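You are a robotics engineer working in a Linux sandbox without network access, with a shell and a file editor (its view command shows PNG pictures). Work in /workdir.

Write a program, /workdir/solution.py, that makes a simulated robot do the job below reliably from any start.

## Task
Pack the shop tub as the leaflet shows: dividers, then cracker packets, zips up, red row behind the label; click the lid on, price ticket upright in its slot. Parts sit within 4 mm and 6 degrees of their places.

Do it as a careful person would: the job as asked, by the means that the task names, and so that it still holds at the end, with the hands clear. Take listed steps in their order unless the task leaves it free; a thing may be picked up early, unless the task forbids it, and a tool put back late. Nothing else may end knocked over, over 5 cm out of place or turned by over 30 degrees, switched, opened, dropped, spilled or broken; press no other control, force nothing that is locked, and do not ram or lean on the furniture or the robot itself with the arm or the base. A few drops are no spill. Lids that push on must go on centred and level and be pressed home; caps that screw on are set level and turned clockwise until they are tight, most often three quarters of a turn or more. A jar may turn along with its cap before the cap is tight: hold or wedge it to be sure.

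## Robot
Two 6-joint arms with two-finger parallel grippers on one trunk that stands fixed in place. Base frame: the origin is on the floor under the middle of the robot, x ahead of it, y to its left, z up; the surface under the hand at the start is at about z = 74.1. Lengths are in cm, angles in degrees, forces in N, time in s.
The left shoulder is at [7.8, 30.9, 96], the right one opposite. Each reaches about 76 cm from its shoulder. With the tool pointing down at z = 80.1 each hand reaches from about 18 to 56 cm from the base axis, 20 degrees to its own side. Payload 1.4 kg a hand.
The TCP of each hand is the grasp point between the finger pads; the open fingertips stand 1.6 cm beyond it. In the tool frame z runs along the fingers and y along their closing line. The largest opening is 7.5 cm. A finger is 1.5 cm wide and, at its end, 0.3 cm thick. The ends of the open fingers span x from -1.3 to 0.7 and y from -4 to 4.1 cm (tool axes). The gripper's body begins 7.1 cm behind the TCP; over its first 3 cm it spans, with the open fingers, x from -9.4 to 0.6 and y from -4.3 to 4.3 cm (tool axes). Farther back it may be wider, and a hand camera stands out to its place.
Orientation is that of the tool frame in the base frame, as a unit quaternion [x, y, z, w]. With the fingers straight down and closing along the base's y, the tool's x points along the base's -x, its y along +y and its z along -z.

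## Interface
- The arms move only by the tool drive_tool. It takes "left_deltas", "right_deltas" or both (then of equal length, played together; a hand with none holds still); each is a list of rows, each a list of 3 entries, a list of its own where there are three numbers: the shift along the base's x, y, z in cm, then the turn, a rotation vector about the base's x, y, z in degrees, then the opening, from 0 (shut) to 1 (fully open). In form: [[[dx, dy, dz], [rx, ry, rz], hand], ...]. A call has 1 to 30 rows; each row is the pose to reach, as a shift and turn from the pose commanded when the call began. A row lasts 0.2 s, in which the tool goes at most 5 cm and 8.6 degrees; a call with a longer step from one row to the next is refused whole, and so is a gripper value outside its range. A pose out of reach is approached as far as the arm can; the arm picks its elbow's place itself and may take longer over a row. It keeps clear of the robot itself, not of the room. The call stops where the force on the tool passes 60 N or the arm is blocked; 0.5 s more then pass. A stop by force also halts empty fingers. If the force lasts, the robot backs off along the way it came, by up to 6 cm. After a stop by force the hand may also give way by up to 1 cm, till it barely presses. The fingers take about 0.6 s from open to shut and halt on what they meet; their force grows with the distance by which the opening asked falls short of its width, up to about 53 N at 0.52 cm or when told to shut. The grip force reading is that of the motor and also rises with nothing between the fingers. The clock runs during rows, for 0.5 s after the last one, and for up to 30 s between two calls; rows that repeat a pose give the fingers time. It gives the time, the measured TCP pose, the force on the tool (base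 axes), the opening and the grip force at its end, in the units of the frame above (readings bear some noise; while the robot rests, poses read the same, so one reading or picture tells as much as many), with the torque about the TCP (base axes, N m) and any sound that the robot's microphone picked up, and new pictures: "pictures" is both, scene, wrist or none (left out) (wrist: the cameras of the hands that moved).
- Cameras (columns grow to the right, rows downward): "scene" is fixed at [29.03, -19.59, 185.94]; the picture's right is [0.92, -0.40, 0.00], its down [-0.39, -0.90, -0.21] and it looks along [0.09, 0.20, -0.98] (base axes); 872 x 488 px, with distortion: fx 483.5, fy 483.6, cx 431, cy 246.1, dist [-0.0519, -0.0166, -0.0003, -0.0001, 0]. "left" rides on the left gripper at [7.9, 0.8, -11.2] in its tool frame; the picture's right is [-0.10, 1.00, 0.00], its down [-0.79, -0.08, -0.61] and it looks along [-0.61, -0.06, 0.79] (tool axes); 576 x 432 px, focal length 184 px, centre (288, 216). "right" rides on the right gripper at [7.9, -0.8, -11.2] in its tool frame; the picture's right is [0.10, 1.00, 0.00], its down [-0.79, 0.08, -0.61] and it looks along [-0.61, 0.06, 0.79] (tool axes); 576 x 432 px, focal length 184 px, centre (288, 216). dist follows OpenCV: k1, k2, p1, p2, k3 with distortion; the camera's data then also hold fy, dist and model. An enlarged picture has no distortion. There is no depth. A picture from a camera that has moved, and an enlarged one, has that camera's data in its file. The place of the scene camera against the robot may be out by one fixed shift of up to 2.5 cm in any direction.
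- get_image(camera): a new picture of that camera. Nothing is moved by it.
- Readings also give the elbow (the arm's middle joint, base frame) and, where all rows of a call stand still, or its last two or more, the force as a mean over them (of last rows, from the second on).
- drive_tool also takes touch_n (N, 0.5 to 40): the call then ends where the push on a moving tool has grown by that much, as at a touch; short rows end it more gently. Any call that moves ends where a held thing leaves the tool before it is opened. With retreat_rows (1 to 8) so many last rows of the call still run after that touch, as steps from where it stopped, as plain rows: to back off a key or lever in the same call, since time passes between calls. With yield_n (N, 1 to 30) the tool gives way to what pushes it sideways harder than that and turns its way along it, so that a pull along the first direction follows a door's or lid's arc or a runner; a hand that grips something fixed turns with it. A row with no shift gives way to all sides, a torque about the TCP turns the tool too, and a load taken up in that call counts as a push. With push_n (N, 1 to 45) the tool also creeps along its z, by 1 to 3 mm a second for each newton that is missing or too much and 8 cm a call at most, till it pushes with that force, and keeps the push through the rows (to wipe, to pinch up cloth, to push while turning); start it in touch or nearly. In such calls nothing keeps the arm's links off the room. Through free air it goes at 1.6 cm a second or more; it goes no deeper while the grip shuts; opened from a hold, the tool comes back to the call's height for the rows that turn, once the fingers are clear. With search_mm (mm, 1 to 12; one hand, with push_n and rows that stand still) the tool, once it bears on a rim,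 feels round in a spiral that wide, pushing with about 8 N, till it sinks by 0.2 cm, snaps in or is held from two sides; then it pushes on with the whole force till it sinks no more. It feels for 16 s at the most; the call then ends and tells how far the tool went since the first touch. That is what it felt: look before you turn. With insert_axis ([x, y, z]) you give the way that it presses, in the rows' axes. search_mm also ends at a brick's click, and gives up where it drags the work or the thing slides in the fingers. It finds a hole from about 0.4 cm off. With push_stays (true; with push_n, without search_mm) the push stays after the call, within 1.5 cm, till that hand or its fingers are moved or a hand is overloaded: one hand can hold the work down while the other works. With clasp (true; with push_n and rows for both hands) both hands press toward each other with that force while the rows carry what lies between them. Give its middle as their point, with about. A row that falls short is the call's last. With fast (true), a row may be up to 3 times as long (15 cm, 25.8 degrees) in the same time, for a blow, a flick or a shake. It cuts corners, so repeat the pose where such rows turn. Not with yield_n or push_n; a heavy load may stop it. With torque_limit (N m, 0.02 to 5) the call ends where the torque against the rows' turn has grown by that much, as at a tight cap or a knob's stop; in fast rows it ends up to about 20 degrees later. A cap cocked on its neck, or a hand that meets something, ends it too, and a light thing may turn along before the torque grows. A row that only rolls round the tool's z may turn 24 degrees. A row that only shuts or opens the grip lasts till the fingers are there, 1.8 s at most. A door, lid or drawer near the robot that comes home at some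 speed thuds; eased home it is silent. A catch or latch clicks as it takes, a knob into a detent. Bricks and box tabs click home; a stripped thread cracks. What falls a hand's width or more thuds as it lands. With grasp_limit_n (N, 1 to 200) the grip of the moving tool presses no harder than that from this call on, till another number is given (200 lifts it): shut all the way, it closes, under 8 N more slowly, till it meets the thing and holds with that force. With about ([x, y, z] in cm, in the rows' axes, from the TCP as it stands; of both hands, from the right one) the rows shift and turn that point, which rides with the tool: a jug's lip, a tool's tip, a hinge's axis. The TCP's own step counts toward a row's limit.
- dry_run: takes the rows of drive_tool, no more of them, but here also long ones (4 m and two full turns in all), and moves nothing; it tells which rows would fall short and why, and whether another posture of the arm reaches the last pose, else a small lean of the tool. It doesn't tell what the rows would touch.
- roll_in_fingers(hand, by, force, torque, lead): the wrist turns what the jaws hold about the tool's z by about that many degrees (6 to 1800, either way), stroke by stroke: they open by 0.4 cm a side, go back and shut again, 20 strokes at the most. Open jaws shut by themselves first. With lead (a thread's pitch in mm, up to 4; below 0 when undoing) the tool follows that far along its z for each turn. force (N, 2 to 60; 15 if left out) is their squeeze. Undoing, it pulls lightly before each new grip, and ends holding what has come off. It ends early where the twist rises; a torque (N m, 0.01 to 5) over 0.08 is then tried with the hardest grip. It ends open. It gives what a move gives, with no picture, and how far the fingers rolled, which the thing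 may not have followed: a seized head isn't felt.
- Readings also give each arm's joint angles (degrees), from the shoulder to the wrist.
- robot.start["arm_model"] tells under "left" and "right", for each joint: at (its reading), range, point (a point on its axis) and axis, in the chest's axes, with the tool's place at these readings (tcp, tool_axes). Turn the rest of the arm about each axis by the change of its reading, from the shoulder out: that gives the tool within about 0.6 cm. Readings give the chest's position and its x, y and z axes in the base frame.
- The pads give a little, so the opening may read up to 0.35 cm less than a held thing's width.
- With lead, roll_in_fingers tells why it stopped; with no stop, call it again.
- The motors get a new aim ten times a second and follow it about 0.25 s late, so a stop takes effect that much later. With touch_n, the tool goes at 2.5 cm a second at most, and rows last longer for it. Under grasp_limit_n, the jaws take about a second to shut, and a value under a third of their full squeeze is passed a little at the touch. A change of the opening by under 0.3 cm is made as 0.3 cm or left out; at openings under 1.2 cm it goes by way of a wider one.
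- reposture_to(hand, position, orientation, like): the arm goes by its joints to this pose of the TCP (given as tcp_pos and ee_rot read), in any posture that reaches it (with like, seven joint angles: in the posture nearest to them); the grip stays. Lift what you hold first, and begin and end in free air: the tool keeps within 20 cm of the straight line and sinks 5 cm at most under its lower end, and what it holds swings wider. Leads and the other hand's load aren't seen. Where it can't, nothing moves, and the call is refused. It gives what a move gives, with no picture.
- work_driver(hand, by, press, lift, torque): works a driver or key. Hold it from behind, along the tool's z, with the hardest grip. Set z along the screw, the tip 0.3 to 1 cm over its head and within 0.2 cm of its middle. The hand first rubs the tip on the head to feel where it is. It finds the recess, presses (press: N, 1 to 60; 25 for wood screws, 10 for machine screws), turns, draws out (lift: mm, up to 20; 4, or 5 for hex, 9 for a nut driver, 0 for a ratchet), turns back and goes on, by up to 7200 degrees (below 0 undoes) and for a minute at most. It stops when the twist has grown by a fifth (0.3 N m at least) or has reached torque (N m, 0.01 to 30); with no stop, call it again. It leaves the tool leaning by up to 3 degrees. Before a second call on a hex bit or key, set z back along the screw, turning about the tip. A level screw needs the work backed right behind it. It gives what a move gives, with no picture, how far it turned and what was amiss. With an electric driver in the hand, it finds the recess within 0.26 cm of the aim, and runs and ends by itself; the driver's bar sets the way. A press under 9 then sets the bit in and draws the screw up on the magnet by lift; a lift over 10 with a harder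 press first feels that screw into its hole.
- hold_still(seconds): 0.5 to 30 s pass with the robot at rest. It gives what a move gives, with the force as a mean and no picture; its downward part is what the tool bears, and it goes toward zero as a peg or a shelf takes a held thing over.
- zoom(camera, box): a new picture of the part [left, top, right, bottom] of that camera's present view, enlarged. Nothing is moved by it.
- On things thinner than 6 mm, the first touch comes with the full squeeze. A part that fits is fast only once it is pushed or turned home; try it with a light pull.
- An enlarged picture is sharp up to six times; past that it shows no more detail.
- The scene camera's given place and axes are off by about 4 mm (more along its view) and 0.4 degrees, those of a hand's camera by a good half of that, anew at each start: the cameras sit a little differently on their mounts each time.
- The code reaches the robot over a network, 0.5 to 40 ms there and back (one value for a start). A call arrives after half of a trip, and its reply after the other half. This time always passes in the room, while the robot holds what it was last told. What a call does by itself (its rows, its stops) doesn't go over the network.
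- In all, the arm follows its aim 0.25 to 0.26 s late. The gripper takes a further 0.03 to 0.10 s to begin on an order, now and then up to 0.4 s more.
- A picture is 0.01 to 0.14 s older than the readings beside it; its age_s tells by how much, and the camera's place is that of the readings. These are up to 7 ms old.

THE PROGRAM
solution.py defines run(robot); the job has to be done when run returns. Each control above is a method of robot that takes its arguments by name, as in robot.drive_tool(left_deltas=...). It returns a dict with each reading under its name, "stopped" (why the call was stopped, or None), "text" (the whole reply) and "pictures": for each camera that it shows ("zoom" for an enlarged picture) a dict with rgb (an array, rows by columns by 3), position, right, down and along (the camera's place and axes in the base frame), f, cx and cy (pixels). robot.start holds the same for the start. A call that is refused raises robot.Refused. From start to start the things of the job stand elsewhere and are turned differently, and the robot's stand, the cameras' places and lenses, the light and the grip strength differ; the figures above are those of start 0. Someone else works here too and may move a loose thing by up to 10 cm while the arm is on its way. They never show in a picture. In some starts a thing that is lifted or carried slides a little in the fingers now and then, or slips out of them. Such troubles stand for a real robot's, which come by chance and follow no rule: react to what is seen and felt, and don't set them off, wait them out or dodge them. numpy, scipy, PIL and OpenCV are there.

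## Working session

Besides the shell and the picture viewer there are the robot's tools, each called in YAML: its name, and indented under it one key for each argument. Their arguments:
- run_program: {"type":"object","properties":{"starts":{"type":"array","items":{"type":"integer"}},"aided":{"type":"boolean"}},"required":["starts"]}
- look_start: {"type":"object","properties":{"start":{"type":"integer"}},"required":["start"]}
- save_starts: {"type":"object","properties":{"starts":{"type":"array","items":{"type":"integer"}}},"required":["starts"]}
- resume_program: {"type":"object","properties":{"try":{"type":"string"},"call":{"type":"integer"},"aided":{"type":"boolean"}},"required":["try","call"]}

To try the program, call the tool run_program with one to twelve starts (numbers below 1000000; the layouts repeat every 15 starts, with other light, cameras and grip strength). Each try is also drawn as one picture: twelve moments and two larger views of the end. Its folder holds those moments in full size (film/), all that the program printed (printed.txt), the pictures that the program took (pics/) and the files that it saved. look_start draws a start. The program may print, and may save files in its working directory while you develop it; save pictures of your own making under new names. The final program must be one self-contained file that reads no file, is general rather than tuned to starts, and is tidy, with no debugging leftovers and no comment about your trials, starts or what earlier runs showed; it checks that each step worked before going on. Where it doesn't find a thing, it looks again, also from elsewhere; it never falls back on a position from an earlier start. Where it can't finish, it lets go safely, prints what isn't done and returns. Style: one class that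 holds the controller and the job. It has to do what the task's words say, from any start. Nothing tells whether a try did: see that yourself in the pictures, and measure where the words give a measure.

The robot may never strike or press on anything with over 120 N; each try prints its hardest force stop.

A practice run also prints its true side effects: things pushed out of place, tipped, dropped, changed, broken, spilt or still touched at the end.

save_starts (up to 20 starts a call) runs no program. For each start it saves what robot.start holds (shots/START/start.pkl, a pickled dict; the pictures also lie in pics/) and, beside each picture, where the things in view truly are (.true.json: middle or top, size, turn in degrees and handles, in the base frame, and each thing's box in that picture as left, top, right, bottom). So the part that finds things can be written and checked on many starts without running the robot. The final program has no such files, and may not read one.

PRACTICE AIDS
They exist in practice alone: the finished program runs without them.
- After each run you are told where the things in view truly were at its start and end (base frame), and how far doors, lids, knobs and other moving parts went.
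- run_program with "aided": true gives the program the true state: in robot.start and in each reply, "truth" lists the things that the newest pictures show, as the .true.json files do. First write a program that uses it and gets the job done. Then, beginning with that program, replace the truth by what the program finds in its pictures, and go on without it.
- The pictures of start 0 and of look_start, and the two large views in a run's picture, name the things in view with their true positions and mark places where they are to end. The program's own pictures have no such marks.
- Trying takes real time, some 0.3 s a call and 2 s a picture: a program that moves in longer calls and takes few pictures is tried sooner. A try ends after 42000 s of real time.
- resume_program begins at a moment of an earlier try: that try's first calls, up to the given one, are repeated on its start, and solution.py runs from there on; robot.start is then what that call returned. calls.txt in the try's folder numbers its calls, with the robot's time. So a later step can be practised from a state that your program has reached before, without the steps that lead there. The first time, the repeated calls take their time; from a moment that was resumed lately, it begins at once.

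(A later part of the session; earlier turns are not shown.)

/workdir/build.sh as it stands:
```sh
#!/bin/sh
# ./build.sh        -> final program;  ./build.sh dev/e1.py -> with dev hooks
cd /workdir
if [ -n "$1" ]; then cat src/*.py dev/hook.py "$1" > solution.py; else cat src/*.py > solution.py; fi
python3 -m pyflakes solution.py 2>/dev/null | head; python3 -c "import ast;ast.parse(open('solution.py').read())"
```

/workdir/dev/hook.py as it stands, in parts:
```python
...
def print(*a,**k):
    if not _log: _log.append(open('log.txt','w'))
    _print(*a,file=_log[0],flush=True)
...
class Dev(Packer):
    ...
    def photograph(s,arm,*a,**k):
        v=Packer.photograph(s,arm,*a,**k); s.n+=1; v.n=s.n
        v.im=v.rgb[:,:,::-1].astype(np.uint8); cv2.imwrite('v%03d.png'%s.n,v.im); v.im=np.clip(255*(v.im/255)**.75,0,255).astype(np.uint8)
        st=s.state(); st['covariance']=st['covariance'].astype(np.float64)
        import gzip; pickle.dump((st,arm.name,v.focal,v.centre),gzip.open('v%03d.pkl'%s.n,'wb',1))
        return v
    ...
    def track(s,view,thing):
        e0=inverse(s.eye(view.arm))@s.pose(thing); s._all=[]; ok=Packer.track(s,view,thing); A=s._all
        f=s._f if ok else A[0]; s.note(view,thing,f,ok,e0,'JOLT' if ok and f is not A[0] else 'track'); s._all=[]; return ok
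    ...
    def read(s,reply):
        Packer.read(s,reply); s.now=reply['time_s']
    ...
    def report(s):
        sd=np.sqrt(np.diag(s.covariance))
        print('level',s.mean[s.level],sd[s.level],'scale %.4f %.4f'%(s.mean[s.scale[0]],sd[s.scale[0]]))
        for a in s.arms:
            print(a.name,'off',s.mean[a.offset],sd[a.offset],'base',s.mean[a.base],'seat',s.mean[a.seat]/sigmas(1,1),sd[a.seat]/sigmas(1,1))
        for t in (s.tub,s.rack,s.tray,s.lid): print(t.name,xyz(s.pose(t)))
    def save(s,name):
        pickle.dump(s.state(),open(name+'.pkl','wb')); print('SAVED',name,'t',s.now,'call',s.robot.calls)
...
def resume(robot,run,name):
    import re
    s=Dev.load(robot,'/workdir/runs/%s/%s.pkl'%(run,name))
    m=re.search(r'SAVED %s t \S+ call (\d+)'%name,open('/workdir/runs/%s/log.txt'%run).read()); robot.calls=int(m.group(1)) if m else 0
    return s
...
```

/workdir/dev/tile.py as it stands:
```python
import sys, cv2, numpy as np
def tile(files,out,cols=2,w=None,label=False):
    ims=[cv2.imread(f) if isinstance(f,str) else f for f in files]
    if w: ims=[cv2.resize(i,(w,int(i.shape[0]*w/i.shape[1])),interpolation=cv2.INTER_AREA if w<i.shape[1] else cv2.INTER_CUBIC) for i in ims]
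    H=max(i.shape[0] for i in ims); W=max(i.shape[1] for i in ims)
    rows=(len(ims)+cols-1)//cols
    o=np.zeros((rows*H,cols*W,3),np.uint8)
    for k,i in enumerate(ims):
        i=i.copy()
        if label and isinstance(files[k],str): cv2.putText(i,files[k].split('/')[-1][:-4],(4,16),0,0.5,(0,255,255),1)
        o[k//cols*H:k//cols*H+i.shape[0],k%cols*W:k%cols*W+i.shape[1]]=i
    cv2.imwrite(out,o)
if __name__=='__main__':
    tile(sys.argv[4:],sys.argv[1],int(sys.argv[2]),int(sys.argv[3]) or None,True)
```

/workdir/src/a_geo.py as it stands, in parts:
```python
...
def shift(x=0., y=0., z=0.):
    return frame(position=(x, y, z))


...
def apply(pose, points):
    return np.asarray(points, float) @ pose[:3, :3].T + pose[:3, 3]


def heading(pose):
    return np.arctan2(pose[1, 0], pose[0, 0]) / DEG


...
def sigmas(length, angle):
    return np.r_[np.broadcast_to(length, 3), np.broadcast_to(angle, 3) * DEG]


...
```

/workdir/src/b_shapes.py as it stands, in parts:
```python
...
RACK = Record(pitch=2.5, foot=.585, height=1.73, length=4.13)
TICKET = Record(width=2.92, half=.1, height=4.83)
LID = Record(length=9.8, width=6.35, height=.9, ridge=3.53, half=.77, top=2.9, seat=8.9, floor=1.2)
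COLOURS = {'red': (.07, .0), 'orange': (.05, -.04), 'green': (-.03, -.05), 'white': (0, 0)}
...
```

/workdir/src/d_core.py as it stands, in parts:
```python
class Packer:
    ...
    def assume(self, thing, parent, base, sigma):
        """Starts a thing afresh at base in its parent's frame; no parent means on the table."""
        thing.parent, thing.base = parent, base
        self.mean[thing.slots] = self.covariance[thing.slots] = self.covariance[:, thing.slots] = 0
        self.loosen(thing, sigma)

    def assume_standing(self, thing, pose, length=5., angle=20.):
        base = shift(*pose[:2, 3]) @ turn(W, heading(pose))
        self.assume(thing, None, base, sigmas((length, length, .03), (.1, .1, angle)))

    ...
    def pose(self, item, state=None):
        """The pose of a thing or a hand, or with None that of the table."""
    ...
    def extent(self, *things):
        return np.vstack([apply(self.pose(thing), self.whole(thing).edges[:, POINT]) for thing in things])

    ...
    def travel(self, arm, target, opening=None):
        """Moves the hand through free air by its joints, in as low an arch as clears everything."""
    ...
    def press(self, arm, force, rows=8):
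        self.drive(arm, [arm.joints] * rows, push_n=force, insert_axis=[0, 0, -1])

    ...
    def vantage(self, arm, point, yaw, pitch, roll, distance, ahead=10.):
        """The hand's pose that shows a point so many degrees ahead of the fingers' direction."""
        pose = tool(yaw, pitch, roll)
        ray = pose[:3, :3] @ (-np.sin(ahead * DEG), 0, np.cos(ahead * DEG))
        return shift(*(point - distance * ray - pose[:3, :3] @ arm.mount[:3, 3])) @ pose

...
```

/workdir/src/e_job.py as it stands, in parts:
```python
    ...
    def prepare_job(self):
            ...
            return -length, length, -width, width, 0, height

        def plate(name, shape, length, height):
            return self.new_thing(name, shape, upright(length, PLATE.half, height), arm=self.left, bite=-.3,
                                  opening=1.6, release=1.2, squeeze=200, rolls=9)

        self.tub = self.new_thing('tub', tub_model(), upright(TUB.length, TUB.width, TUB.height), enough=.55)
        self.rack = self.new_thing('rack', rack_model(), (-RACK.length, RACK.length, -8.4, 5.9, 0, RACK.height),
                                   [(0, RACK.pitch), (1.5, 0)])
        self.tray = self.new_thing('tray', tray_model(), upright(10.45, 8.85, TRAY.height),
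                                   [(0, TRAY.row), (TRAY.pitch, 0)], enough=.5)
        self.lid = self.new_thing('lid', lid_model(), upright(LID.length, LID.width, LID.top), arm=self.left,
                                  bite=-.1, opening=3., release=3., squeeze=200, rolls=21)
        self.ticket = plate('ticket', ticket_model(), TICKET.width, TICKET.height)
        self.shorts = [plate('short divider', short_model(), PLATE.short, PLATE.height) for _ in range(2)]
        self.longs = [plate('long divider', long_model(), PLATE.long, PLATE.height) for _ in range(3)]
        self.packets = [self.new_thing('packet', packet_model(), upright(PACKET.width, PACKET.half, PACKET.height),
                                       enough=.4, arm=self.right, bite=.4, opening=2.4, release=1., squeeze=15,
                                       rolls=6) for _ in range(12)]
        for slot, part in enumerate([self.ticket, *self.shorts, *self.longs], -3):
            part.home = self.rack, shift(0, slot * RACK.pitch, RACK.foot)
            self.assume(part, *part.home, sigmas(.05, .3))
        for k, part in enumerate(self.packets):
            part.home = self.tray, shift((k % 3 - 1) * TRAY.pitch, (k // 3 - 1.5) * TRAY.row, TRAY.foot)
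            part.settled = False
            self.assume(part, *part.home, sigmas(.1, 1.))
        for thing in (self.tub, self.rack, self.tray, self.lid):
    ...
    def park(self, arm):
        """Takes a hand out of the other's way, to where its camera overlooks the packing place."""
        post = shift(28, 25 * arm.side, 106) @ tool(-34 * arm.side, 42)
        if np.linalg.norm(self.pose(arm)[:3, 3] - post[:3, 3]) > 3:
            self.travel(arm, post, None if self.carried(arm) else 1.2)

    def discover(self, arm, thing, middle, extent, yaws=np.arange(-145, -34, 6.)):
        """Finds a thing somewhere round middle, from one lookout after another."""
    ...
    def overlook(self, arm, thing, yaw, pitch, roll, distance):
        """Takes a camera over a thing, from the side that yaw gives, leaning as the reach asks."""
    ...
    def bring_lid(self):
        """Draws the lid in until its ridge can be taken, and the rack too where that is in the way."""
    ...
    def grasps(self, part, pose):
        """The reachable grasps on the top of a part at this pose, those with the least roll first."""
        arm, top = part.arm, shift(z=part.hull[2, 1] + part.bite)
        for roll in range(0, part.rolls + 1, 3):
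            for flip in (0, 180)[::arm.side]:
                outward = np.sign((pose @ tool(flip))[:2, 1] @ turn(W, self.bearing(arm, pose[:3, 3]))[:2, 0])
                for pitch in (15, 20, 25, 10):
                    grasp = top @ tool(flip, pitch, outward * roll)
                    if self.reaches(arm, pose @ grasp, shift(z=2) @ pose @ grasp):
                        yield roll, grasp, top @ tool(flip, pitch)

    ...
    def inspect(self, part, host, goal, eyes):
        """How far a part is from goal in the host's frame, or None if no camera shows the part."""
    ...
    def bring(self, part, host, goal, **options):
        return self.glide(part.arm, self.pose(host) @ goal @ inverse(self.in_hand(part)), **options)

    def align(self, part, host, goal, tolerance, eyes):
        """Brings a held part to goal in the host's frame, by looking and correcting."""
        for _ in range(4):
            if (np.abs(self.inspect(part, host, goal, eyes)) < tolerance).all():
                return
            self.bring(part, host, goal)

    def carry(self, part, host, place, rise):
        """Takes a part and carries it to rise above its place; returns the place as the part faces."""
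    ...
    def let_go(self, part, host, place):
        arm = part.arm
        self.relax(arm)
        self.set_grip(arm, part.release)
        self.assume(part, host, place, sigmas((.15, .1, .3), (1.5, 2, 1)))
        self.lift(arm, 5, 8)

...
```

View /workdir/dev/a.png

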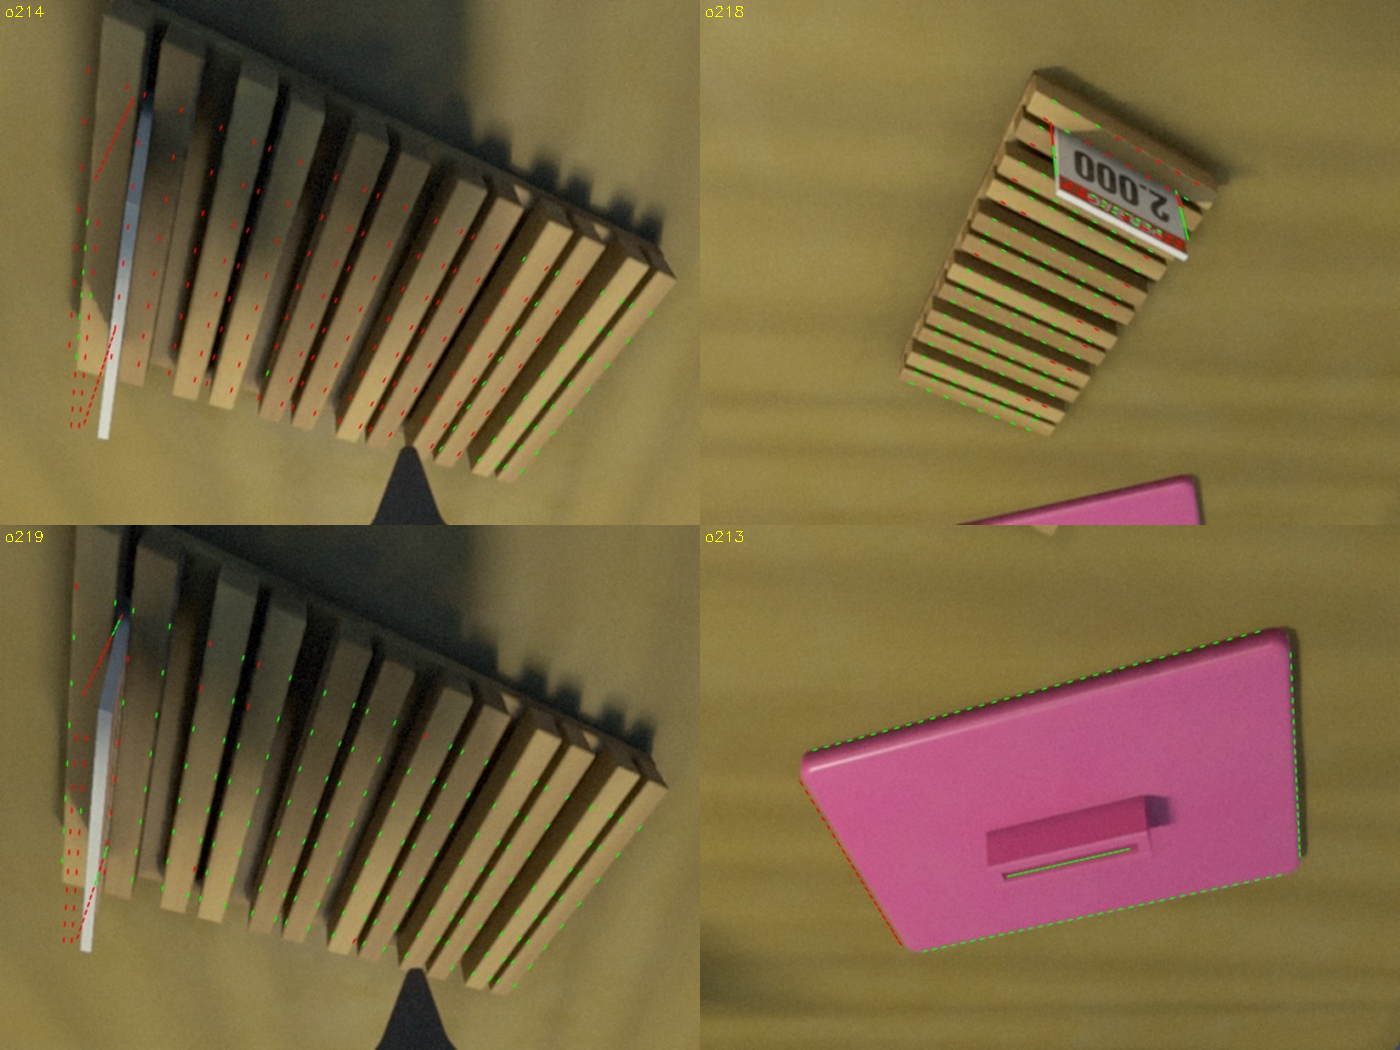

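```bash
cd /workdir && python3 - <<'E'
import re
p='src/e_job.py'; s=open(p).read()
s=s.replace("""[(0, RACK.pitch), (1.5, 0)])""","""[(0, RACK.pitch), (1.5, 0)], enough=.45)""")
open(p,'w').write(s)
E
cat > dev/e1.py <<'E'
def experiment(robot):
    s=resume(robot,'018_start8','s19')
    s.rack.enough=.45; s.ticket.opening=2.6
    s.park(s.right)
    lid=s.lid
    s.discover(s.left, lid, s.pose(lid)[:2, 3], (12, 12), heading(s.pose(lid)) + np.arange(-42, 43, 6))
    s.bring_lid()
    s.save('lid')
    s.report()
E
./build.sh dev/e1.py; grep -n "rack" runs/016_start8/log.txt | tail -8 | cut -c1-170
```

```text
352:  v118 l track tub ok sc 0.90 n 171 sur 0.0 d [ 0.  0. -0.  0.  0.  0.] f 553
353:  v118 l track red packet FAIL sc 0.38 n 25 sur 0.1 d [ 0.16  0.05 -0.05  0.35 -1.3  -0.02] f 553
354:  v119 r track tub ok sc 0.99 n 103 sur 0.8 d [-0.01 -0.17  0.04  0.03  0.19  0.36] f 457
355:  v119 r track red packet ok sc 0.56 n 27 sur 0.1 d [ 0.    0.01  0.    0.15 -0.63 -0.12] f 457
358:  v120 l track tub ok sc 0.85 n 162 sur 5.5 d [-0.13  0.2  -0.    0.    0.   -0.29] f 632
359:  v120 l track red packet FAIL sc 0.35 n 23 sur 0.1 d [-0.15  0.03 -0.16  0.16  0.11  0.06] f 632
360:  v121 r track tub ok sc 0.99 n 80 sur 1.4 d [-0.07 -0.12 -0.03 -0.18  0.12 -0.06] f 428
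361:  v121 r track red packet ok sc 0.37 n 18 sur 0.0 d [ 0.    0.    0.01 -0.03 -0.01  0.06] f 428
```

resume_program:
  try: "018_start8"
  call: 442

```text
start 8: the program ran to its end; ended at 722 s after 34 calls; force stops 0; side effects: none; picture: runs/019_start8/film.png
truly, at the start (base frame, cm): shop tub middle [53.6, -8.3, 78.6], turned -115.0 degrees; red cracker packet middle [47.3, -33.0, 78.6], turned -92.0 degrees; red cracker packet middle [57.4, -26.5, 78.6], turned -92.0 degrees; red cracker packet middle [42.2, -39.7, 78.6], turned -92.0 degrees; orange cracker packet middle [42.8, -25.9, 78.6], turned -92.0 degrees; orange cracker packet middle [56.8, -40.3, 78.6], turned -92.0 degrees; orange cracker packet middle [52.2, -33.2, 78.6], turned -92.0 degrees; green cracker packet middle [52.5, -26.3, 78.6], turned -92.0 degrees; green cracker packet middle [42.5, -32.8, 78.6], turned -92.0 degrees; green cracker packet middle [51.9, -40.1, 78.6], turned -92.0 degrees; white cracker packet middle [57.1, -33.4, 78.6], turned -92.0 degrees; white cracker packet middle [47.6, -26.1, 78.6], turned -92.0 degrees; white cracker packet middle [47.0, -39.9, 78.6], turned -92.0 degrees; short divider middle [55.2, 31.1, 77.0], turned -123.0 degrees; short divider middle [57.3, 29.7, 77.0], turned -123.0 degrees; long divider middle [59.4, 28.3, 77.0], turned -123.0 degrees
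truly, at the end (base frame, cm): shop tub middle [37.1, -0.5, 78.6], turned -90.0 degrees; red cracker packet middle [32.8, -0.7, 78.4], turned -90.0 degrees; red cracker packet middle [32.8, 5.4, 78.4], turned -90.0 degrees; red cracker packet middle [32.5, -6.9, 78.4], turned -90.0 degrees; orange cracker packet middle [35.7, -6.8, 78.4], turned -90.0 degrees; orange cracker packet middle [35.7, 5.5, 78.4], turned -90.0 degrees; orange cracker packet middle [35.8, -0.7, 78.4], turned -90.0 degrees; green cracker packet middle [38.6, -0.7, 78.4], turned -90.0 degrees; green cracker packet middle [38.6, -6.9, 78.4], turned -90.0 degrees; green cracker packet middle [38.6, 5.7, 78.4], turned -90.0 degrees; white cracker packet middle [41.6, 5.5, 78.4], turned -90.0 degrees; white cracker packet middle [41.6, -7.0, 78.4], turned -90.0 degrees; white cracker packet middle [41.6, -0.6, 78.4], turned -90.0 degrees; short divider middle [37.1, -3.7, 76.8], turned -180.0 degrees; short divider middle [37.1, 2.6, 76.8], turned -180.0 degrees; long divider middle [40.0, -0.6, 76.8], turned 90.0 degrees
real 74 s
```

```bash
cd /workdir && cat runs/019_start8/log.txt | cut -c1-190
```

```text
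t653.5 r [ 28.   -24.95 106.1 ] err [ 0.04  0.01  0.09  0.32 -0.1  -0.29] w 1.04 F [ 0.8  0.2 -0.2]   
t657.5 l [ 54.87  26.67 104.05] err [-0.15  0.02 -0.07 -0.38  0.06  0.3 ] w 7.5 F [-2.1 -0.2 -1.5]   
  v212 l cand 0.8s [ 80.12  27.19  73.48 -80.6 ] lid ok sc 1.00 n 138 sur 1.3 d [0. 0. 0. 0. 0. 0.] f 510
  v213 l cand 0.6s [ 79.9   27.11  73.68 -80.6 ] lid ok sc 0.84 n 116 sur 0.5 d [0. 0. 0. 0. 0. 0.] f 884
lid [ 80.    27.    73.82 -80.59] free 6.0 enough 13.0 easy 18.0 90
t670.4 l [59.07 27.8  81.98] err [-0.   -0.01 -0.04  0.4  -0.08 -0.12] w 0.0 F [ 1.2 -0.1 -0.2]   
  v214 l track rack ok sc 0.46 n 47 sur 3.0 d [ 0.14  0.33  0.01  0.38  0.01 -0.22] f 530
t672.1 l [59.2  27.71 79.13] err [-0.01 -0.    0.16 -0.06  0.13  0.15] w 0.0 F [-2.1  0.2  0.9]   
t673.9 l [59.09 27.76 76.86] err [-0.04  0.03  0.4  -0.03 -0.01  0.12] w 0.0 F [-2.5  1.   1.2] {'touch_n': 5} stopped in row 2 (left hand): the force on the tool changed by as much as w 
t678.1 l [52.15 27.91 76.72] err [ 2.07 -0.17 -0.09 -0.13 -4.57 -0.65] w 0.0 F [ 2.5 -0.1  7.6] {'push_n': 6}  
t679.8 l [50.2  28.   82.89] err [-1.96  0.12 -0.89  0.13  4.56  0.66] w 0.0 F [ 0.1 -1.1 -0.9]   
  v215 l track rack ok sc 0.74 n 82 sur 0.1 d [ 0.17 -0.35 -0.   -0.01 -0.01 -0.68] f 530
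t682.1 l [51.97 27.89 82.24] err [-0.06 -0.04  0.15 -0.1  -0.26  0.16] w 0.0 F [-1.7 -0.2  0.1]   
  v216 l track rack ok sc 0.70 n 72 sur 0.4 d [ 0.03 -0.02 -0.08 -0.09 -0.03 -0.08] f 510
t683.7 l [51.97 27.91 78.91] err [-0.05 -0.01 -0.03 -0.11  0.1  -0.23] w 0.0 F [-1.3  0.8  1.1]   
t685.5 l [52.11 27.94 76.91] err [ 0.07  0.02  0.43 -0.18  0.25 -0.08] w 0.0 F [-0.4 -0.4  1.4] {'touch_n': 5} stopped in row 1 (left hand): the force on the tool changed by as much as w 
t688.4 l [48.95 28.2  76.81] err [ 1.64 -0.08 -0.06 -0.2  -3.66 -0.59] w 0.0 F [ 3.5 -1.1  6.3] {'push_n': 6}  
t690.2 l [47.35 28.23 83.22] err [-1.61  0.05 -0.63  0.13  3.71  0.42] w 0.0 F [ 0.6  0.6 -0.9]   
  v217 l track rack ok sc 0.76 n 84 sur 0.1 d [ 0.23 -0.27 -0.02 -0.06 -0.02 -0.41] f 510
lid [ 80.12  27.06  73.81 -80.55] free 17.0 enough 13.0 easy 18.0 90
t699.0 l [74.55 27.75 81.03] err [-0.09  0.06  0.16  0.31 -0.    0.1 ] w 0.0 F [-2.  -1.  -0.6]   
  v218 l track lid ok sc 0.84 n 99 sur 2.4 d [-0.06  0.14 -0.2   0.01  0.2   0.11] f 316
t700.3 l [74.84 27.66 77.75] err [ 0.07 -0.02  0.09  0.09 -0.23 -0.16] w 0.0 F [-2.8  0.8  1.3]   
t701.8 l [75.17 27.64 75.79] err [ 0.38 -0.03  0.54 -0.22 -1.25  0.27] w 0.0 F [-1.7  0.4  2.6] {'touch_n': 5}  
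t706.0 l [68.09 27.96 75.47] err [ 1.91 -0.1  -0.27  0.52 -5.88 -0.58] w 0.0 F [ 1.6 -0.4  6.2] {'push_n': 6}  
t707.7 l [65.77 28.05 79.77] err [-2.29  0.12 -2.78 -0.42  7.08  0.58] w 0.0 F [2.1 0.5 0.3]   
  v219 l track lid ok sc 1.00 n 114 sur 1.1 d [-0.09 -0.34 -0.15 -0.08  0.26  1.  ] f 316
lid [ 72.96  27.33  73.79 -79.47] free 10.0 enough 6.0 easy 11.0 90
t713.2 l [67.83 27.94 81.33] err [ 0.04 -0.04  0.34 -0.06 -0.33  0.4 ] w 0.0 F [-1.8 -0.8  0.3]   
  v220 l track lid ok sc 0.76 n 89 sur 0.7 d [ 0.05 -0.12 -0.16 -0.19  0.11 -0.17] f 316
t714.5 l [67.67 28.01 78.04] err [-0.1   0.1   0.11 -0.28  0.29  0.16] w 0.0 F [0.5 0.4 0. ]   
t716.0 l [68.4  27.85 75.96] err [ 0.59 -0.08  0.51  0.11 -1.26 -0.19] w 0.0 F [-0.6 -1.3  3.5] {'touch_n': 5}  
t720.2 l [61.15 28.2  75.79] err [ 1.75 -0.01 -0.13  0.5  -4.44 -1.  ] w 0.0 F [2.1 0.5 6. ] {'push_n': 6}  
t721.9 l [58.75 28.28 81.  ] err [-2.39  0.11 -1.86 -0.2   5.98  0.67] w 0.0 F [-1.9 -0.5 -0.2]   
  v221 l track lid ok sc 0.79 n 90 sur 0.8 d [-0.14 -0.84 -0.13 -0.18  0.12 -1.11] f 324
lid [ 65.05  27.6   73.79 -80.71] free 2.0 enough 0.0 easy 3.0 15
SAVED lid t 721.9 call 476
level [-0.2] [0.64] scale 0.0111 0.0015
left off [-0.59  0.21  0.16  0.37 -2.87  2.01] [0.54 0.16 0.25 0.23 0.16 0.27] base [0.48 0.09 0.12] seat [ 0.11  0.12 -0.21 -0.04 -0.23 -0.03] [0.04 0.07 0.06 0.09 0.13 0.14]
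right off [-0.41  0.24 -0.17  1.57  1.54 -4.57] [0.54 0.18 0.28 0.23 0.16 0.25] base [0.01 0.11 0.02] seat [ 0.04  0.03 -0.44  0.11 -0.14 -0.07] [0.04 0.06 0.06 0.09 0.14 0.15]
tub [ 37.12  -1.15  73.84 -90.71]
rack [  48.73   27.72   73.8  -124.97]
tray [ 49.17 -33.8   73.78 -93.18]
lid [ 65.05  27.6   73.79 -80.71]
real 74 s
```

View /workdir/runs/019_start8/film.png

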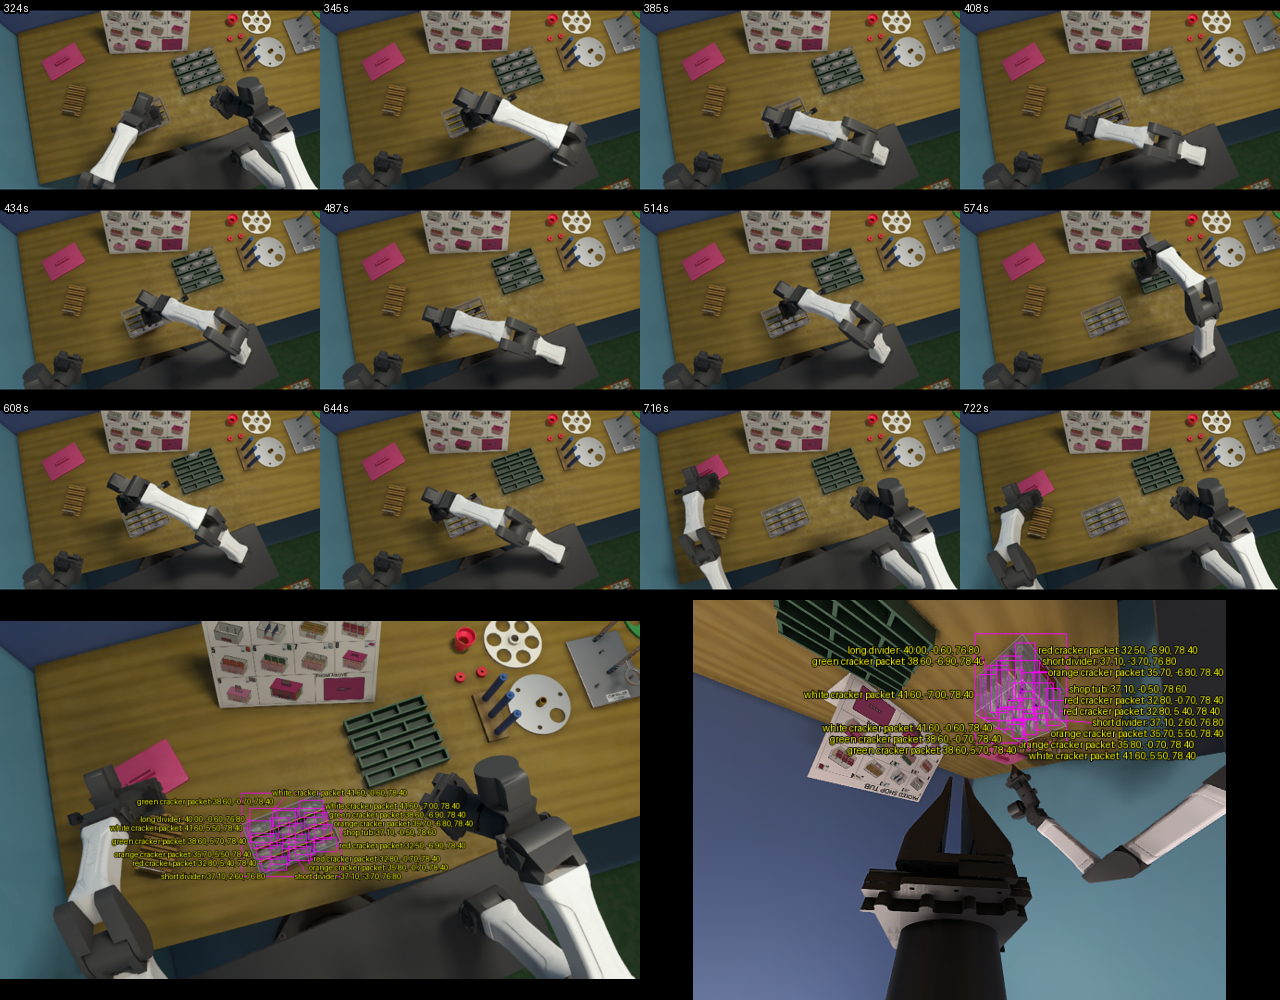

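```bash
cd /workdir && python3 - <<'E'
p='src/e_job.py'; s=open(p).read()
s=s.replace("opening=1.6, release=1.2, squeeze=200, rolls=9)","opening=1.6, release=1.2, squeeze=200, rolls=9, pitches=(15, 20, 25, 10))")
s=s.replace("squeeze=200, rolls=21)","squeeze=200, rolls=21, pitches=(0, 7, 15))")
s=s.replace("rolls=6) for","rolls=6, pitches=(15, 20, 25, 10)) for")
s=s.replace("for pitch in (15, 20, 25, 10):","for pitch in part.pitches:")
open(p,'w').write(s)
E
cat > dev/e1.py <<'E'
def experiment(robot):
    s=resume(robot,'019_start8','lid')
    for t in s.things: t.pitches=(15,20,25,10)
    s.lid.pitches=(0,7,15)
    lid, tub, arm = s.lid, s.tub, s.left
    c=arm.chain; print('axis7',c.axes[5],c.points[5],c.tool)
    place = s.carry(lid, tub, shift(z=LID.seat), 3.)
    eyes = s.right, arm
    s.align(lid, tub, shift(z=3) @ place, sigmas((.2, .2, .5), (1.5, 1.5, 1.5)), eyes)
    s.bring(lid, tub, shift(z=1.3) @ place, touch_n=8)
    s.align(lid, tub, shift(z=1.3) @ place, sigmas((.1, .1, .3), (1, 1, .7)), eyes)
    s.bring(lid, tub, place, touch_n=8, pace=.3)
    s.inspect(lid, tub, place, eyes)
    s.heard = ''
    for force in (12, 20, 28, 36, 45):
        s.press(arm, force, 12)
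        s.inspect(lid, tub, place, eyes[:1])
        if s.heard: break
    s.let_go(lid, tub, place)
    s.inspect(lid, tub, place, eyes)
    for side in ((0,40,0,28),(60,35,0,28)):
        s.overlook(arm,tub,*side); s.inspect(lid,tub,place,eyes)
    s.save('s20')
E
./build.sh dev/e1.py
```

```text
(no output)
```

resume_program:
  try: "019_start8"
  call: 476

```text
start 8: the program ran to its end; ended at 773 s after 41 calls; force stops 0; side effects: none; picture: runs/020_start8/film.png
truly, at the start (base frame, cm): shop tub middle [53.6, -8.3, 78.6], turned -115.0 degrees; red cracker packet middle [47.3, -33.0, 78.6], turned -92.0 degrees; red cracker packet middle [57.4, -26.5, 78.6], turned -92.0 degrees; red cracker packet middle [42.2, -39.7, 78.6], turned -92.0 degrees; orange cracker packet middle [42.8, -25.9, 78.6], turned -92.0 degrees; orange cracker packet middle [56.8, -40.3, 78.6], turned -92.0 degrees; orange cracker packet middle [52.2, -33.2, 78.6], turned -92.0 degrees; green cracker packet middle [52.5, -26.3, 78.6], turned -92.0 degrees; green cracker packet middle [42.5, -32.8, 78.6], turned -92.0 degrees; green cracker packet middle [51.9, -40.1, 78.6], turned -92.0 degrees; white cracker packet middle [57.1, -33.4, 78.6], turned -92.0 degrees; white cracker packet middle [47.6, -26.1, 78.6], turned -92.0 degrees; white cracker packet middle [47.0, -39.9, 78.6], turned -92.0 degrees; short divider middle [55.2, 31.1, 77.0], turned -123.0 degrees; short divider middle [57.3, 29.7, 77.0], turned -123.0 degrees; long divider middle [59.4, 28.3, 77.0], turned -123.0 degrees
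truly, at the end (base frame, cm): shop tub middle [37.2, -0.5, 78.6], turned -90.0 degrees; red cracker packet middle [32.9, -0.8, 78.4], turned -90.0 degrees; red cracker packet middle [32.9, 5.4, 78.4], turned -90.0 degrees; red cracker packet middle [32.6, -6.9, 78.4], turned -90.0 degrees; orange cracker packet middle [35.8, -6.8, 78.4], turned -90.0 degrees; orange cracker packet middle [35.8, 5.5, 78.4], turned -90.0 degrees; orange cracker packet middle [35.8, -0.8, 78.4], turned -90.0 degrees; green cracker packet middle [38.7, -0.8, 78.4], turned -90.0 degrees; green cracker packet middle [38.7, -6.9, 78.4], turned -90.0 degrees; green cracker packet middle [38.7, 5.6, 78.4], turned -90.0 degrees; white cracker packet middle [41.6, 5.4, 78.4], turned -90.0 degrees; white cracker packet middle [41.7, -7.1, 78.4], turned -90.0 degrees; white cracker packet middle [41.7, -0.7, 78.4], turned -90.0 degrees; short divider middle [37.2, -3.7, 76.8], turned -180.0 degrees; short divider middle [37.2, 2.5, 76.8], turned -180.0 degrees; long divider middle [40.1, -0.6, 76.8], turned 90.0 degrees
real 97 s
```

```bash
cd /workdir && cat runs/020_start8/log.txt | cut -c1-190; ls runs/020_start8/o*.jpg | tail -8
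```

```text
axis7 [-0.   -0.01  1.  ] [ 34.29  39.87 111.11] [[-1.   -0.    0.   29.89]
 [-0.    1.    0.01 39.97]
 [-0.    0.01 -1.   98.01]
 [ 0.    0.    0.    1.  ]]
t725.8 l [65.19 27.6  81.75] err [ 0.2  -0.02  0.24 -0.05 -0.59 -0.28] w 3.0 F [-2.6  0.5 -0.2]   
  v222 l track lid ok sc 0.75 n 87 sur 0.9 d [ 0.02 -0.17 -0.15 -0.26  0.11 -0.13] f 308
t727.1 l [64.76 27.63 78.86] err [-0.2   0.07 -0.18 -0.08  0.55  0.24] w 3.0 F [ 2.7  0.5 -0.6]   
t728.5 l [65.08 27.47 76.65] err [ 0.07 -0.1   0.09  0.07 -0.05  0.05] w 3.0 F [-0.1  0.6  0.3] {'touch_n': 12}  
t729.6 l [65.11 27.5  76.78] err [ 0.03  0.04  0.13 -0.1  -0.09  0.08] w 1.79 F [ 1.9 -0.9  6.1] {'grasp_limit_n': 200}  
t731.4 l [64.65 27.47 83.23] err [-0.45 -0.02 -0.55 -0.01  1.12  0.16] w 1.52 F [ 2.4 -0.5 -1.8]   
t735.2 l [37.47 -1.06 88.82] err [ 0.29  0.09  0.3  -0.14 -0.79 -0.18] w 1.52 F [ 1.9 -0.4 -1.3]   
  v223 r track tub ok sc 0.86 n 124 sur 1.9 d [ 0.3   0.04 -0.24 -0.17 -0.25 -0.24] f 603
  v224 r track tub ok sc 0.90 n 128 sur 0.2 d [-0.01  0.   -0.02 -0.04  0.01  0.01] f 577
  v224 r track lid ok sc 0.91 n 96 sur 8.1 d [-0.05 -0.25 -0.63 -1.6   0.96 -0.54] f 577
  v225 l track tub FAIL sc 1.00 n 5 sur 0.0 d [ 0.01 -0.    0.    0.   -0.01 -0.02] f 301
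  v225 l JOLT lid ok sc 0.94 n 102 sur 1.4 d [-0.08 -0.06  0.15 -1.16 -0.74 -0.24] f 301
   miss [-0.17  0.   -0.17 -1.87  0.08 -0.98] own [-0.07 -0.11 -0.22 -2.28 -0.01 -0.61] True
t737.5 l [37.28 -1.16 88.73] err [ 0.03  0.05 -0.11  0.28  0.37 -0.09] w 1.52 F [ 1.4 -1.1 -1.3]   
  v226 r track tub ok sc 0.92 n 129 sur 0.1 d [-0.01  0.   -0.01 -0.03  0.01  0.01] f 577
  v226 r JOLT lid ok sc 0.99 n 101 sur 0.4 d [ 0.25 -0.04  0.01  0.08  0.26  0.11] f 577
  v227 l track tub FAIL sc 0.00 n 0 sur 0.0 d [ 0.  0.  0. -0. -0. -0.] f 295
  v227 l JOLT lid ok sc 0.95 n 103 sur 0.6 d [-0.22  0.02 -0.02 -0.36 -0.23 -0.14] f 295
   miss [ 0.02  0.02 -0.04 -0.5   0.21 -0.13] own [-0.06 -0.1  -0.23 -2.52  0.04 -0.62] True
t740.1 l [37.17 -1.22 87.3 ] err [-0.05 -0.04  0.19 -0.05 -0.34  0.28] w 1.52 F [ 1.4 -0.6 -1. ] {'touch_n': 8}  
  v228 r track tub ok sc 0.90 n 111 sur 0.1 d [-0.   -0.   -0.   -0.01 -0.    0.01] f 603
  v228 r track lid ok sc 0.99 n 100 sur 1.9 d [ 0.12 -0.03 -0.    0.2   0.16 -0.  ] f 603
  v229 l track tub FAIL sc 0.00 n 0 sur 0.0 d [0. 0. 0. 0. 0. 0.] f 295
  v229 l track lid ok sc 0.92 n 100 sur 0.2 d [-0.    0.01  0.   -0.03 -0.04 -0.01] f 295
   miss [ 0.17 -0.01  0.21  0.58  0.04  0.27] own [-0.06 -0.1  -0.23 -2.46  0.17 -0.61] True
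t741.7 l [37.19 -1.1  87.1 ] err [ 0.01  0.02  0.01 -0.22 -0.01  0.35] w 1.52 F [ 0.3 -0.8 -1.6]   
  v230 r track tub ok sc 0.87 n 88 sur 0.1 d [-0.01 -0.   -0.01 -0.01  0.    0.  ] f 603
  v230 r JOLT lid ok sc 1.00 n 100 sur 1.8 d [ 0.01 -0.06 -0.09  0.71  0.5   0.08] f 603
  v231 l track tub FAIL sc 0.00 n 0 sur 0.0 d [0. 0. 0. 0. 0. 0.] f 301
  v231 l JOLT lid ok sc 0.95 n 103 sur 0.7 d [ 0.02 -0.01  0.1  -0.68 -0.64 -0.12] f 301
   miss [ 0.02 -0.06  0.03  0.04 -0.35  0.32] own [-0.06 -0.1  -0.22 -2.36  0.04 -0.59] True
t744.4 l [37.1  -1.24 86.05] err [-0.1  -0.11  0.25 -0.17  0.21 -0.27] w 1.52 F [-0.2  1.2  2.3] {'touch_n': 8}  
  v232 r JOLT tub ok sc 0.77 n 60 sur 0.0 d [-0.07  0.05 -0.    0.   -0.    0.  ] f 632
  v232 r track lid ok sc 0.99 n 100 sur 2.4 d [0.08 0.   0.07 0.39 0.18 0.05] f 632
  v233 l track tub FAIL sc 0.00 n 0 sur 0.0 d [0. 0. 0. 0. 0. 0.] f 295
  v233 l track lid ok sc 0.92 n 99 sur 0.2 d [ 0.    0.   -0.   -0.07 -0.07 -0.02] f 295
   miss [ 0.26 -0.14  0.33  0.14 -0.06 -0.25] own [-0.06 -0.1  -0.22 -2.2   0.2  -0.56] True
t748.1 l [37.06 -1.3  86.04] err [-0.03 -0.   -0.07 -0.08  0.08 -0.01] w 1.52 F [ 0.3 -0.9 10.5] {'push_n': 12}  
  v234 r track tub ok sc 0.72 n 56 sur 0.0 d [ 0.    0.   -0.    0.   -0.    0.01] f 632
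  v234 r track lid ok sc 1.00 n 101 sur 1.9 d [ 0.02  0.03  0.05  0.08 -0.02  0.05] f 632
   miss [ 0.29 -0.15  0.31  0.13 -0.16 -0.22] own [-0.06 -0.1  -0.22 -2.18  0.22 -0.55] True
t751.5 l [37.11 -1.31 85.91] err [ 0.03 -0.   -0.17 -0.    0.   -0.  ] w 1.52 F [-1.5  1.7 19.5] {'push_n': 20}  
  v235 r track tub ok sc 0.72 n 56 sur 0.1 d [ 0.    0.   -0.    0.   -0.    0.01] f 632
  v235 r JOLT lid ok sc 0.97 n 96 sur 0.2 d [ 0.04 -0.02  0.18  0.19 -0.13  0.12] f 632
   miss [ 0.31 -0.14  0.31  0.31 -0.28 -0.1 ] own [-0.02 -0.1  -0.05 -1.97  0.08 -0.42] True
t755.0 l [36.97 -1.21 85.69] err [-0.13  0.09 -0.22  0.   -0.   -0.  ] w 1.52 F [-0.8  1.5 26.3] {'push_n': 28}  snap
  v236 r JOLT tub ok sc 0.79 n 62 sur 0.0 d [ 0.02  0.01 -0.   -0.   -0.    0.02] f 632
  v236 r JOLT lid ok sc 0.94 n 93 sur 1.6 d [ 0.16  0.07  0.22 -0.37 -0.08 -0.02] f 632
   miss [ 0.35 -0.23  0.3  -0.06 -0.34 -0.13] own [ 0.11 -0.08  0.15 -2.43  0.08 -0.45] True
t756.8 l [37.11 -1.33 85.91] err [ 0.11 -0.1  -0.73 -0.09 -0.09 -0.08] w 1.52 F [-3.5  2.7 11.2]   snap
t757.5 l [37.13 -1.38 86.  ] err [ 0.02 -0.06 -0.24  0.    0.   -0.  ] w 1.52 F [-2.6  3.3  7. ]   snap
t758.6 l [37.25 -1.4  85.78] err [ 0.12 -0.03 -0.21 -0.01 -0.32  0.04] w 3.02 F [ 0.6 -0.1  1.3]   snap
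t760.4 l [37.32 -1.27 93.44] err [ 0.06  0.06 -0.3   0.08 -0.08  0.01] w 3.02 F [-1.3  1.2 -1.5]   snap
  v237 r JOLT tub ok sc 0.73 n 57 sur 0.0 d [ 0.03  0.03 -0.   -0.   -0.   -0.02] f 632
  v237 r track lid ok sc 0.94 n 130 sur 0.4 d [ 0.04 -0.03  0.05  0.71  0.05  0.05] f 632
  v238 l track tub FAIL sc 0.00 n 0 sur 0.0 d [0. 0. 0. 0. 0. 0.] f 368
  v238 l JOLT lid ok sc 0.88 n 100 sur 1.3 d [ 0.19 -0.16  0.16  2.39 -0.34 -0.25] f 368
   miss [ 0.16 -0.25  0.17  3.09 -0.2  -0.16] own [ 0.16 -0.17  0.17  3.09 -0.2  -0.16] True
t765.8 l [30.01  4.32 91.41] err [ 0.06  0.05  0.05  0.23  0.16 -0.18] w 3.02 F [ 0.9 -1.9  1.5]   snap
  v239 r track tub ok sc 0.76 n 59 sur 0.0 d [-0.  0. -0. -0. -0. -0.] f 632
  v239 r JOLT lid ok sc 1.00 n 138 sur 1.1 d [ 0.08  0.01  0.06 -2.99  0.08  0.08] f 632
  v240 l track tub ok sc 0.71 n 56 sur 1.3 d [ 0.25  0.13  0.21  0.2  -0.36  0.03] f 379
  v240 l track lid ok sc 0.98 n 130 sur 1.5 d [-0.04  0.03 -0.06 -0.12 -0.03  0.32] f 379
   miss [ 0.2  -0.14  0.19  0.11 -0.05  0.03] own [ 0.2  -0.14  0.19  0.11 -0.05  0.03] True
t772.3 l [29.83 -3.71 92.  ] err [ 0.04 -0.02 -0.04 -0.11  0.28  0.06] w 3.02 F [ 0.4 -1.5 -0.8]   snap
  v241 r track tub ok sc 0.71 n 55 sur 0.0 d [-0. -0. -0. -0. -0.  0.] f 632
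  v241 r track lid ok sc 1.00 n 130 sur 0.1 d [ 0.01 -0.    0.01  0.01 -0.02 -0.05] f 632
  v242 l track tub ok sc 0.61 n 43 sur 0.9 d [ 0.19  0.14  0.12  0.21 -0.26 -0.02] f 510
  v242 l JOLT lid ok sc 0.95 n 128 sur 0.5 d [-0.07 -0.14  0.15  0.12 -0.1  -0.16] f 510
   miss [ 0.13 -0.28  0.33  0.23 -0.16 -0.16] own [ 0.13 -0.27  0.33  0.23 -0.16 -0.16] True
SAVED s20 t 772.3 call 517
real 97 s
runs/020_start8/o235.jpg
runs/020_start8/o236.jpg
runs/020_start8/o237.jpg
runs/020_start8/o238.jpg
runs/020_start8/o239.jpg
runs/020_start8/o240.jpg
runs/020_start8/o241.jpg
runs/020_start8/o242.jpg
```

```bash
cd /workdir && R=runs/020_start8; python3 dev/tile.py dev/a.png 3 576 $R/v230.png $R/v234.png $R/v236.png $R/o239.jpg $R/o240.jpg $R/o242.jpg
```

```text
(no output)
```

View /workdir/dev/a.png

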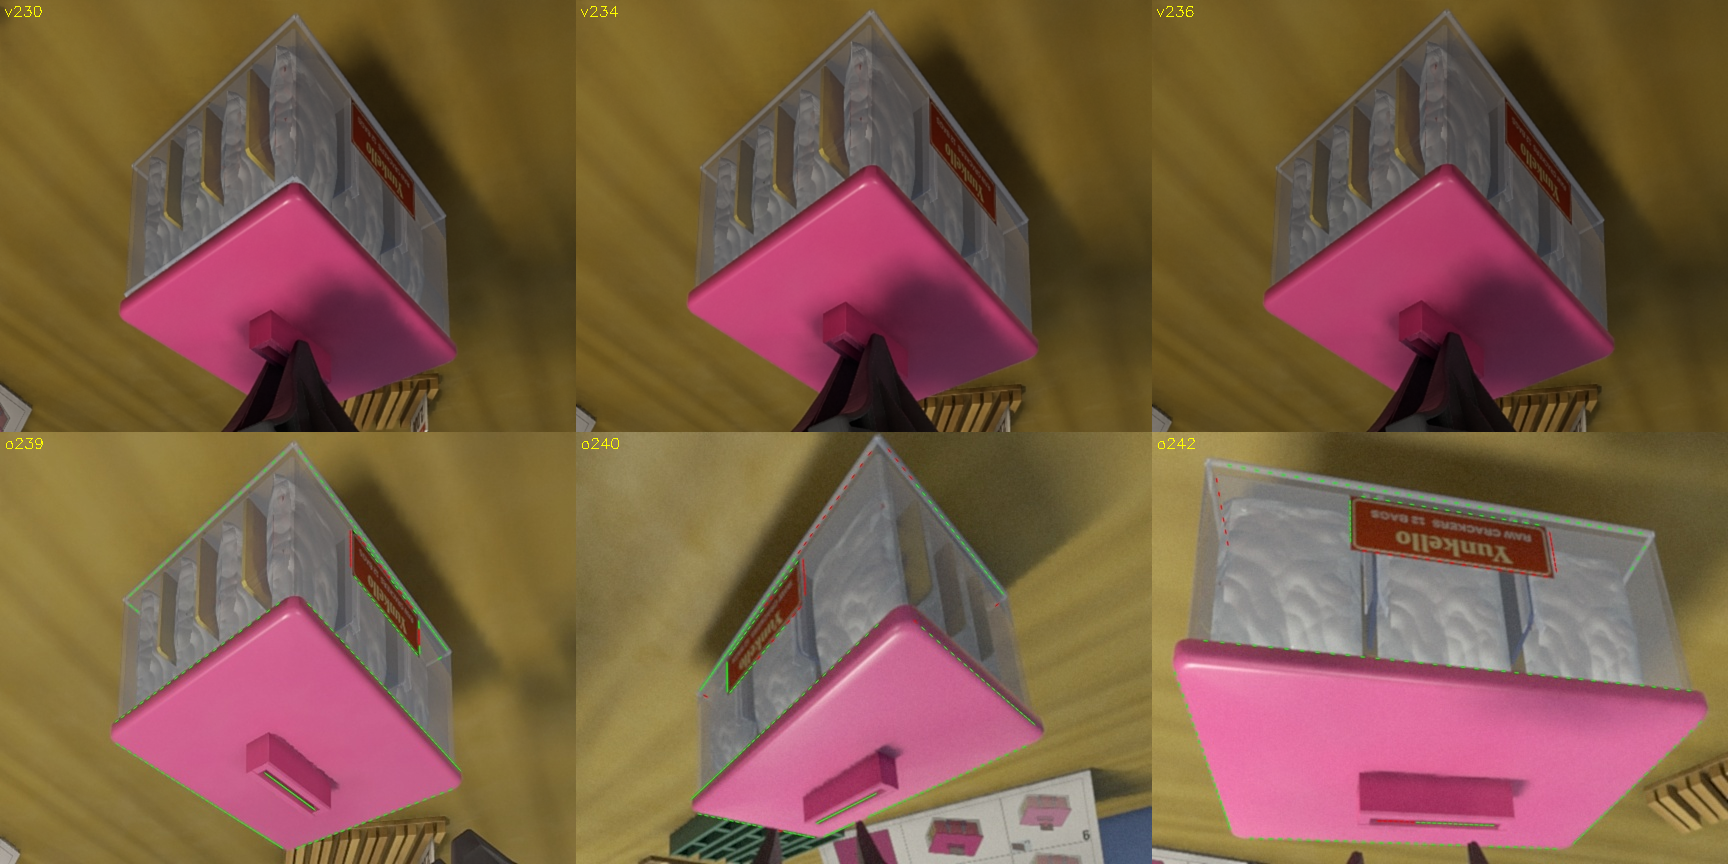

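```bash
cd /workdir && python3 - <<'E'
p='src/e_job.py'; s=open(p).read()
s=s.replace(", pitches=(15, 20, 25, 10))",")").replace(", pitches=(0, 7, 15))",")").replace("for pitch in part.pitches:","for pitch in (15, 20, 25, 10):")
open(p,'w').write(s)
p='src/b_shapes.py'; s=open(p).read()
s=s.replace("seat=8.9,","seat=9.15,")
open(p,'w').write(s)
E
cat > dev/e1.py <<'E'
def experiment(robot):
    s=resume(robot,'020_start8','s20')
    lid, tub, arm, t = s.lid, s.tub, s.left, s.ticket
    s.assume_standing(tub, s.pose(tub), .3, 1.)
    s.assume(lid, tub, shift(z=LID.seat), sigmas(.1,.3))
    slot=lambda: apply(s.pose(lid),[(-3.6,0,2.9),(3.6,0,2.9),(0,-1,2),(0,1,2)])
    s.inspect(lid,tub,shift(z=LID.seat),(s.right,arm))
    s.photograph(s.right,slot(),.5)
    for yaw,pitch,roll in ((-90,40,0),(0,40,0),(0,10,0)):
        s.travel(arm,s.vantage(arm,slot()[:2].mean(0),yaw,pitch,roll,17,25))
        s.track(s.photograph(arm,s.extent(lid)),lid)
        s.track(s.photograph(arm,slot(),.3),lid)
    s.save('a')
    t.opening=2.6
    place = s.carry(t, lid, shift(z=LID.floor), 3.)
    eyes = s.right, arm
    s.align(t, lid, shift(z=3) @ place, sigmas((.15, .15, .4), (2, 1, 1.5)), eyes)
    s.bring(t, lid, shift(z=2.1) @ place, touch_n=8)
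    s.align(t, lid, shift(z=2.1) @ place, sigmas((.07, .06, .2), (2, 1, .8)), eyes)
    for a in eyes: s.photograph(a,np.vstack([slot(),s.extent(t)]),.3)
    s.save('b')
    s.bring(t, lid, shift(z=-.4)@place, touch_n=6, pace=.3)
    s.inspect(t,lid,place,eyes)
    for a in eyes: s.photograph(a,np.vstack([slot(),s.extent(t)]),.3)
    s.save('c')
E
./build.sh dev/e1.py
```

```text
(no output)
```

resume_program:
  try: "020_start8"
  call: 517

```text
start 8: the program ran to its end; ended at 826 s after 46 calls; force stops 0; side effects: price ticket is still touched; picture: runs/021_start8/film.png
truly, at the start (base frame, cm): shop tub middle [53.6, -8.3, 78.6], turned -115.0 degrees; red cracker packet middle [47.3, -33.0, 78.6], turned -92.0 degrees; red cracker packet middle [57.4, -26.5, 78.6], turned -92.0 degrees; red cracker packet middle [42.2, -39.7, 78.6], turned -92.0 degrees; orange cracker packet middle [42.8, -25.9, 78.6], turned -92.0 degrees; orange cracker packet middle [56.8, -40.3, 78.6], turned -92.0 degrees; orange cracker packet middle [52.2, -33.2, 78.6], turned -92.0 degrees; green cracker packet middle [52.5, -26.3, 78.6], turned -92.0 degrees; green cracker packet middle [42.5, -32.8, 78.6], turned -92.0 degrees; green cracker packet middle [51.9, -40.1, 78.6], turned -92.0 degrees; white cracker packet middle [57.1, -33.4, 78.6], turned -92.0 degrees; white cracker packet middle [47.6, -26.1, 78.6], turned -92.0 degrees; white cracker packet middle [47.0, -39.9, 78.6], turned -92.0 degrees; short divider middle [55.2, 31.1, 77.0], turned -123.0 degrees; short divider middle [57.3, 29.7, 77.0], turned -123.0 degrees; long divider middle [59.4, 28.3, 77.0], turned -123.0 degrees
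truly, at the end (base frame, cm): shop tub middle [37.2, -0.5, 78.6], turned -90.0 degrees; red cracker packet middle [32.9, -0.8, 78.4], turned -90.0 degrees; red cracker packet middle [32.9, 5.4, 78.4], turned -90.0 degrees; red cracker packet middle [32.6, -6.9, 78.4], turned -90.0 degrees; orange cracker packet middle [35.8, -6.8, 78.4], turned -90.0 degrees; orange cracker packet middle [35.8, 5.5, 78.4], turned -90.0 degrees; orange cracker packet middle [35.8, -0.8, 78.4], turned -90.0 degrees; green cracker packet middle [38.7, -6.9, 78.4], turned -90.0 degrees; green cracker packet middle [38.7, 5.6, 78.4], turned -90.0 degrees; white cracker packet middle [41.6, 5.4, 78.4], turned -90.0 degrees; white cracker packet middle [41.7, -7.1, 78.4], turned -90.0 degrees; short divider middle [37.2, -3.7, 76.8], turned -180.0 degrees; short divider middle [37.2, 2.5, 76.8], turned -180.0 degrees; long divider middle [40.1, -0.6, 76.8], turned 90.0 degrees; long divider middle [37.2, -0.6, 76.8], turned 90.0 degrees; long divider middle [34.3, -0.6, 76.8], turned 90.0 degrees
real 74 s
```

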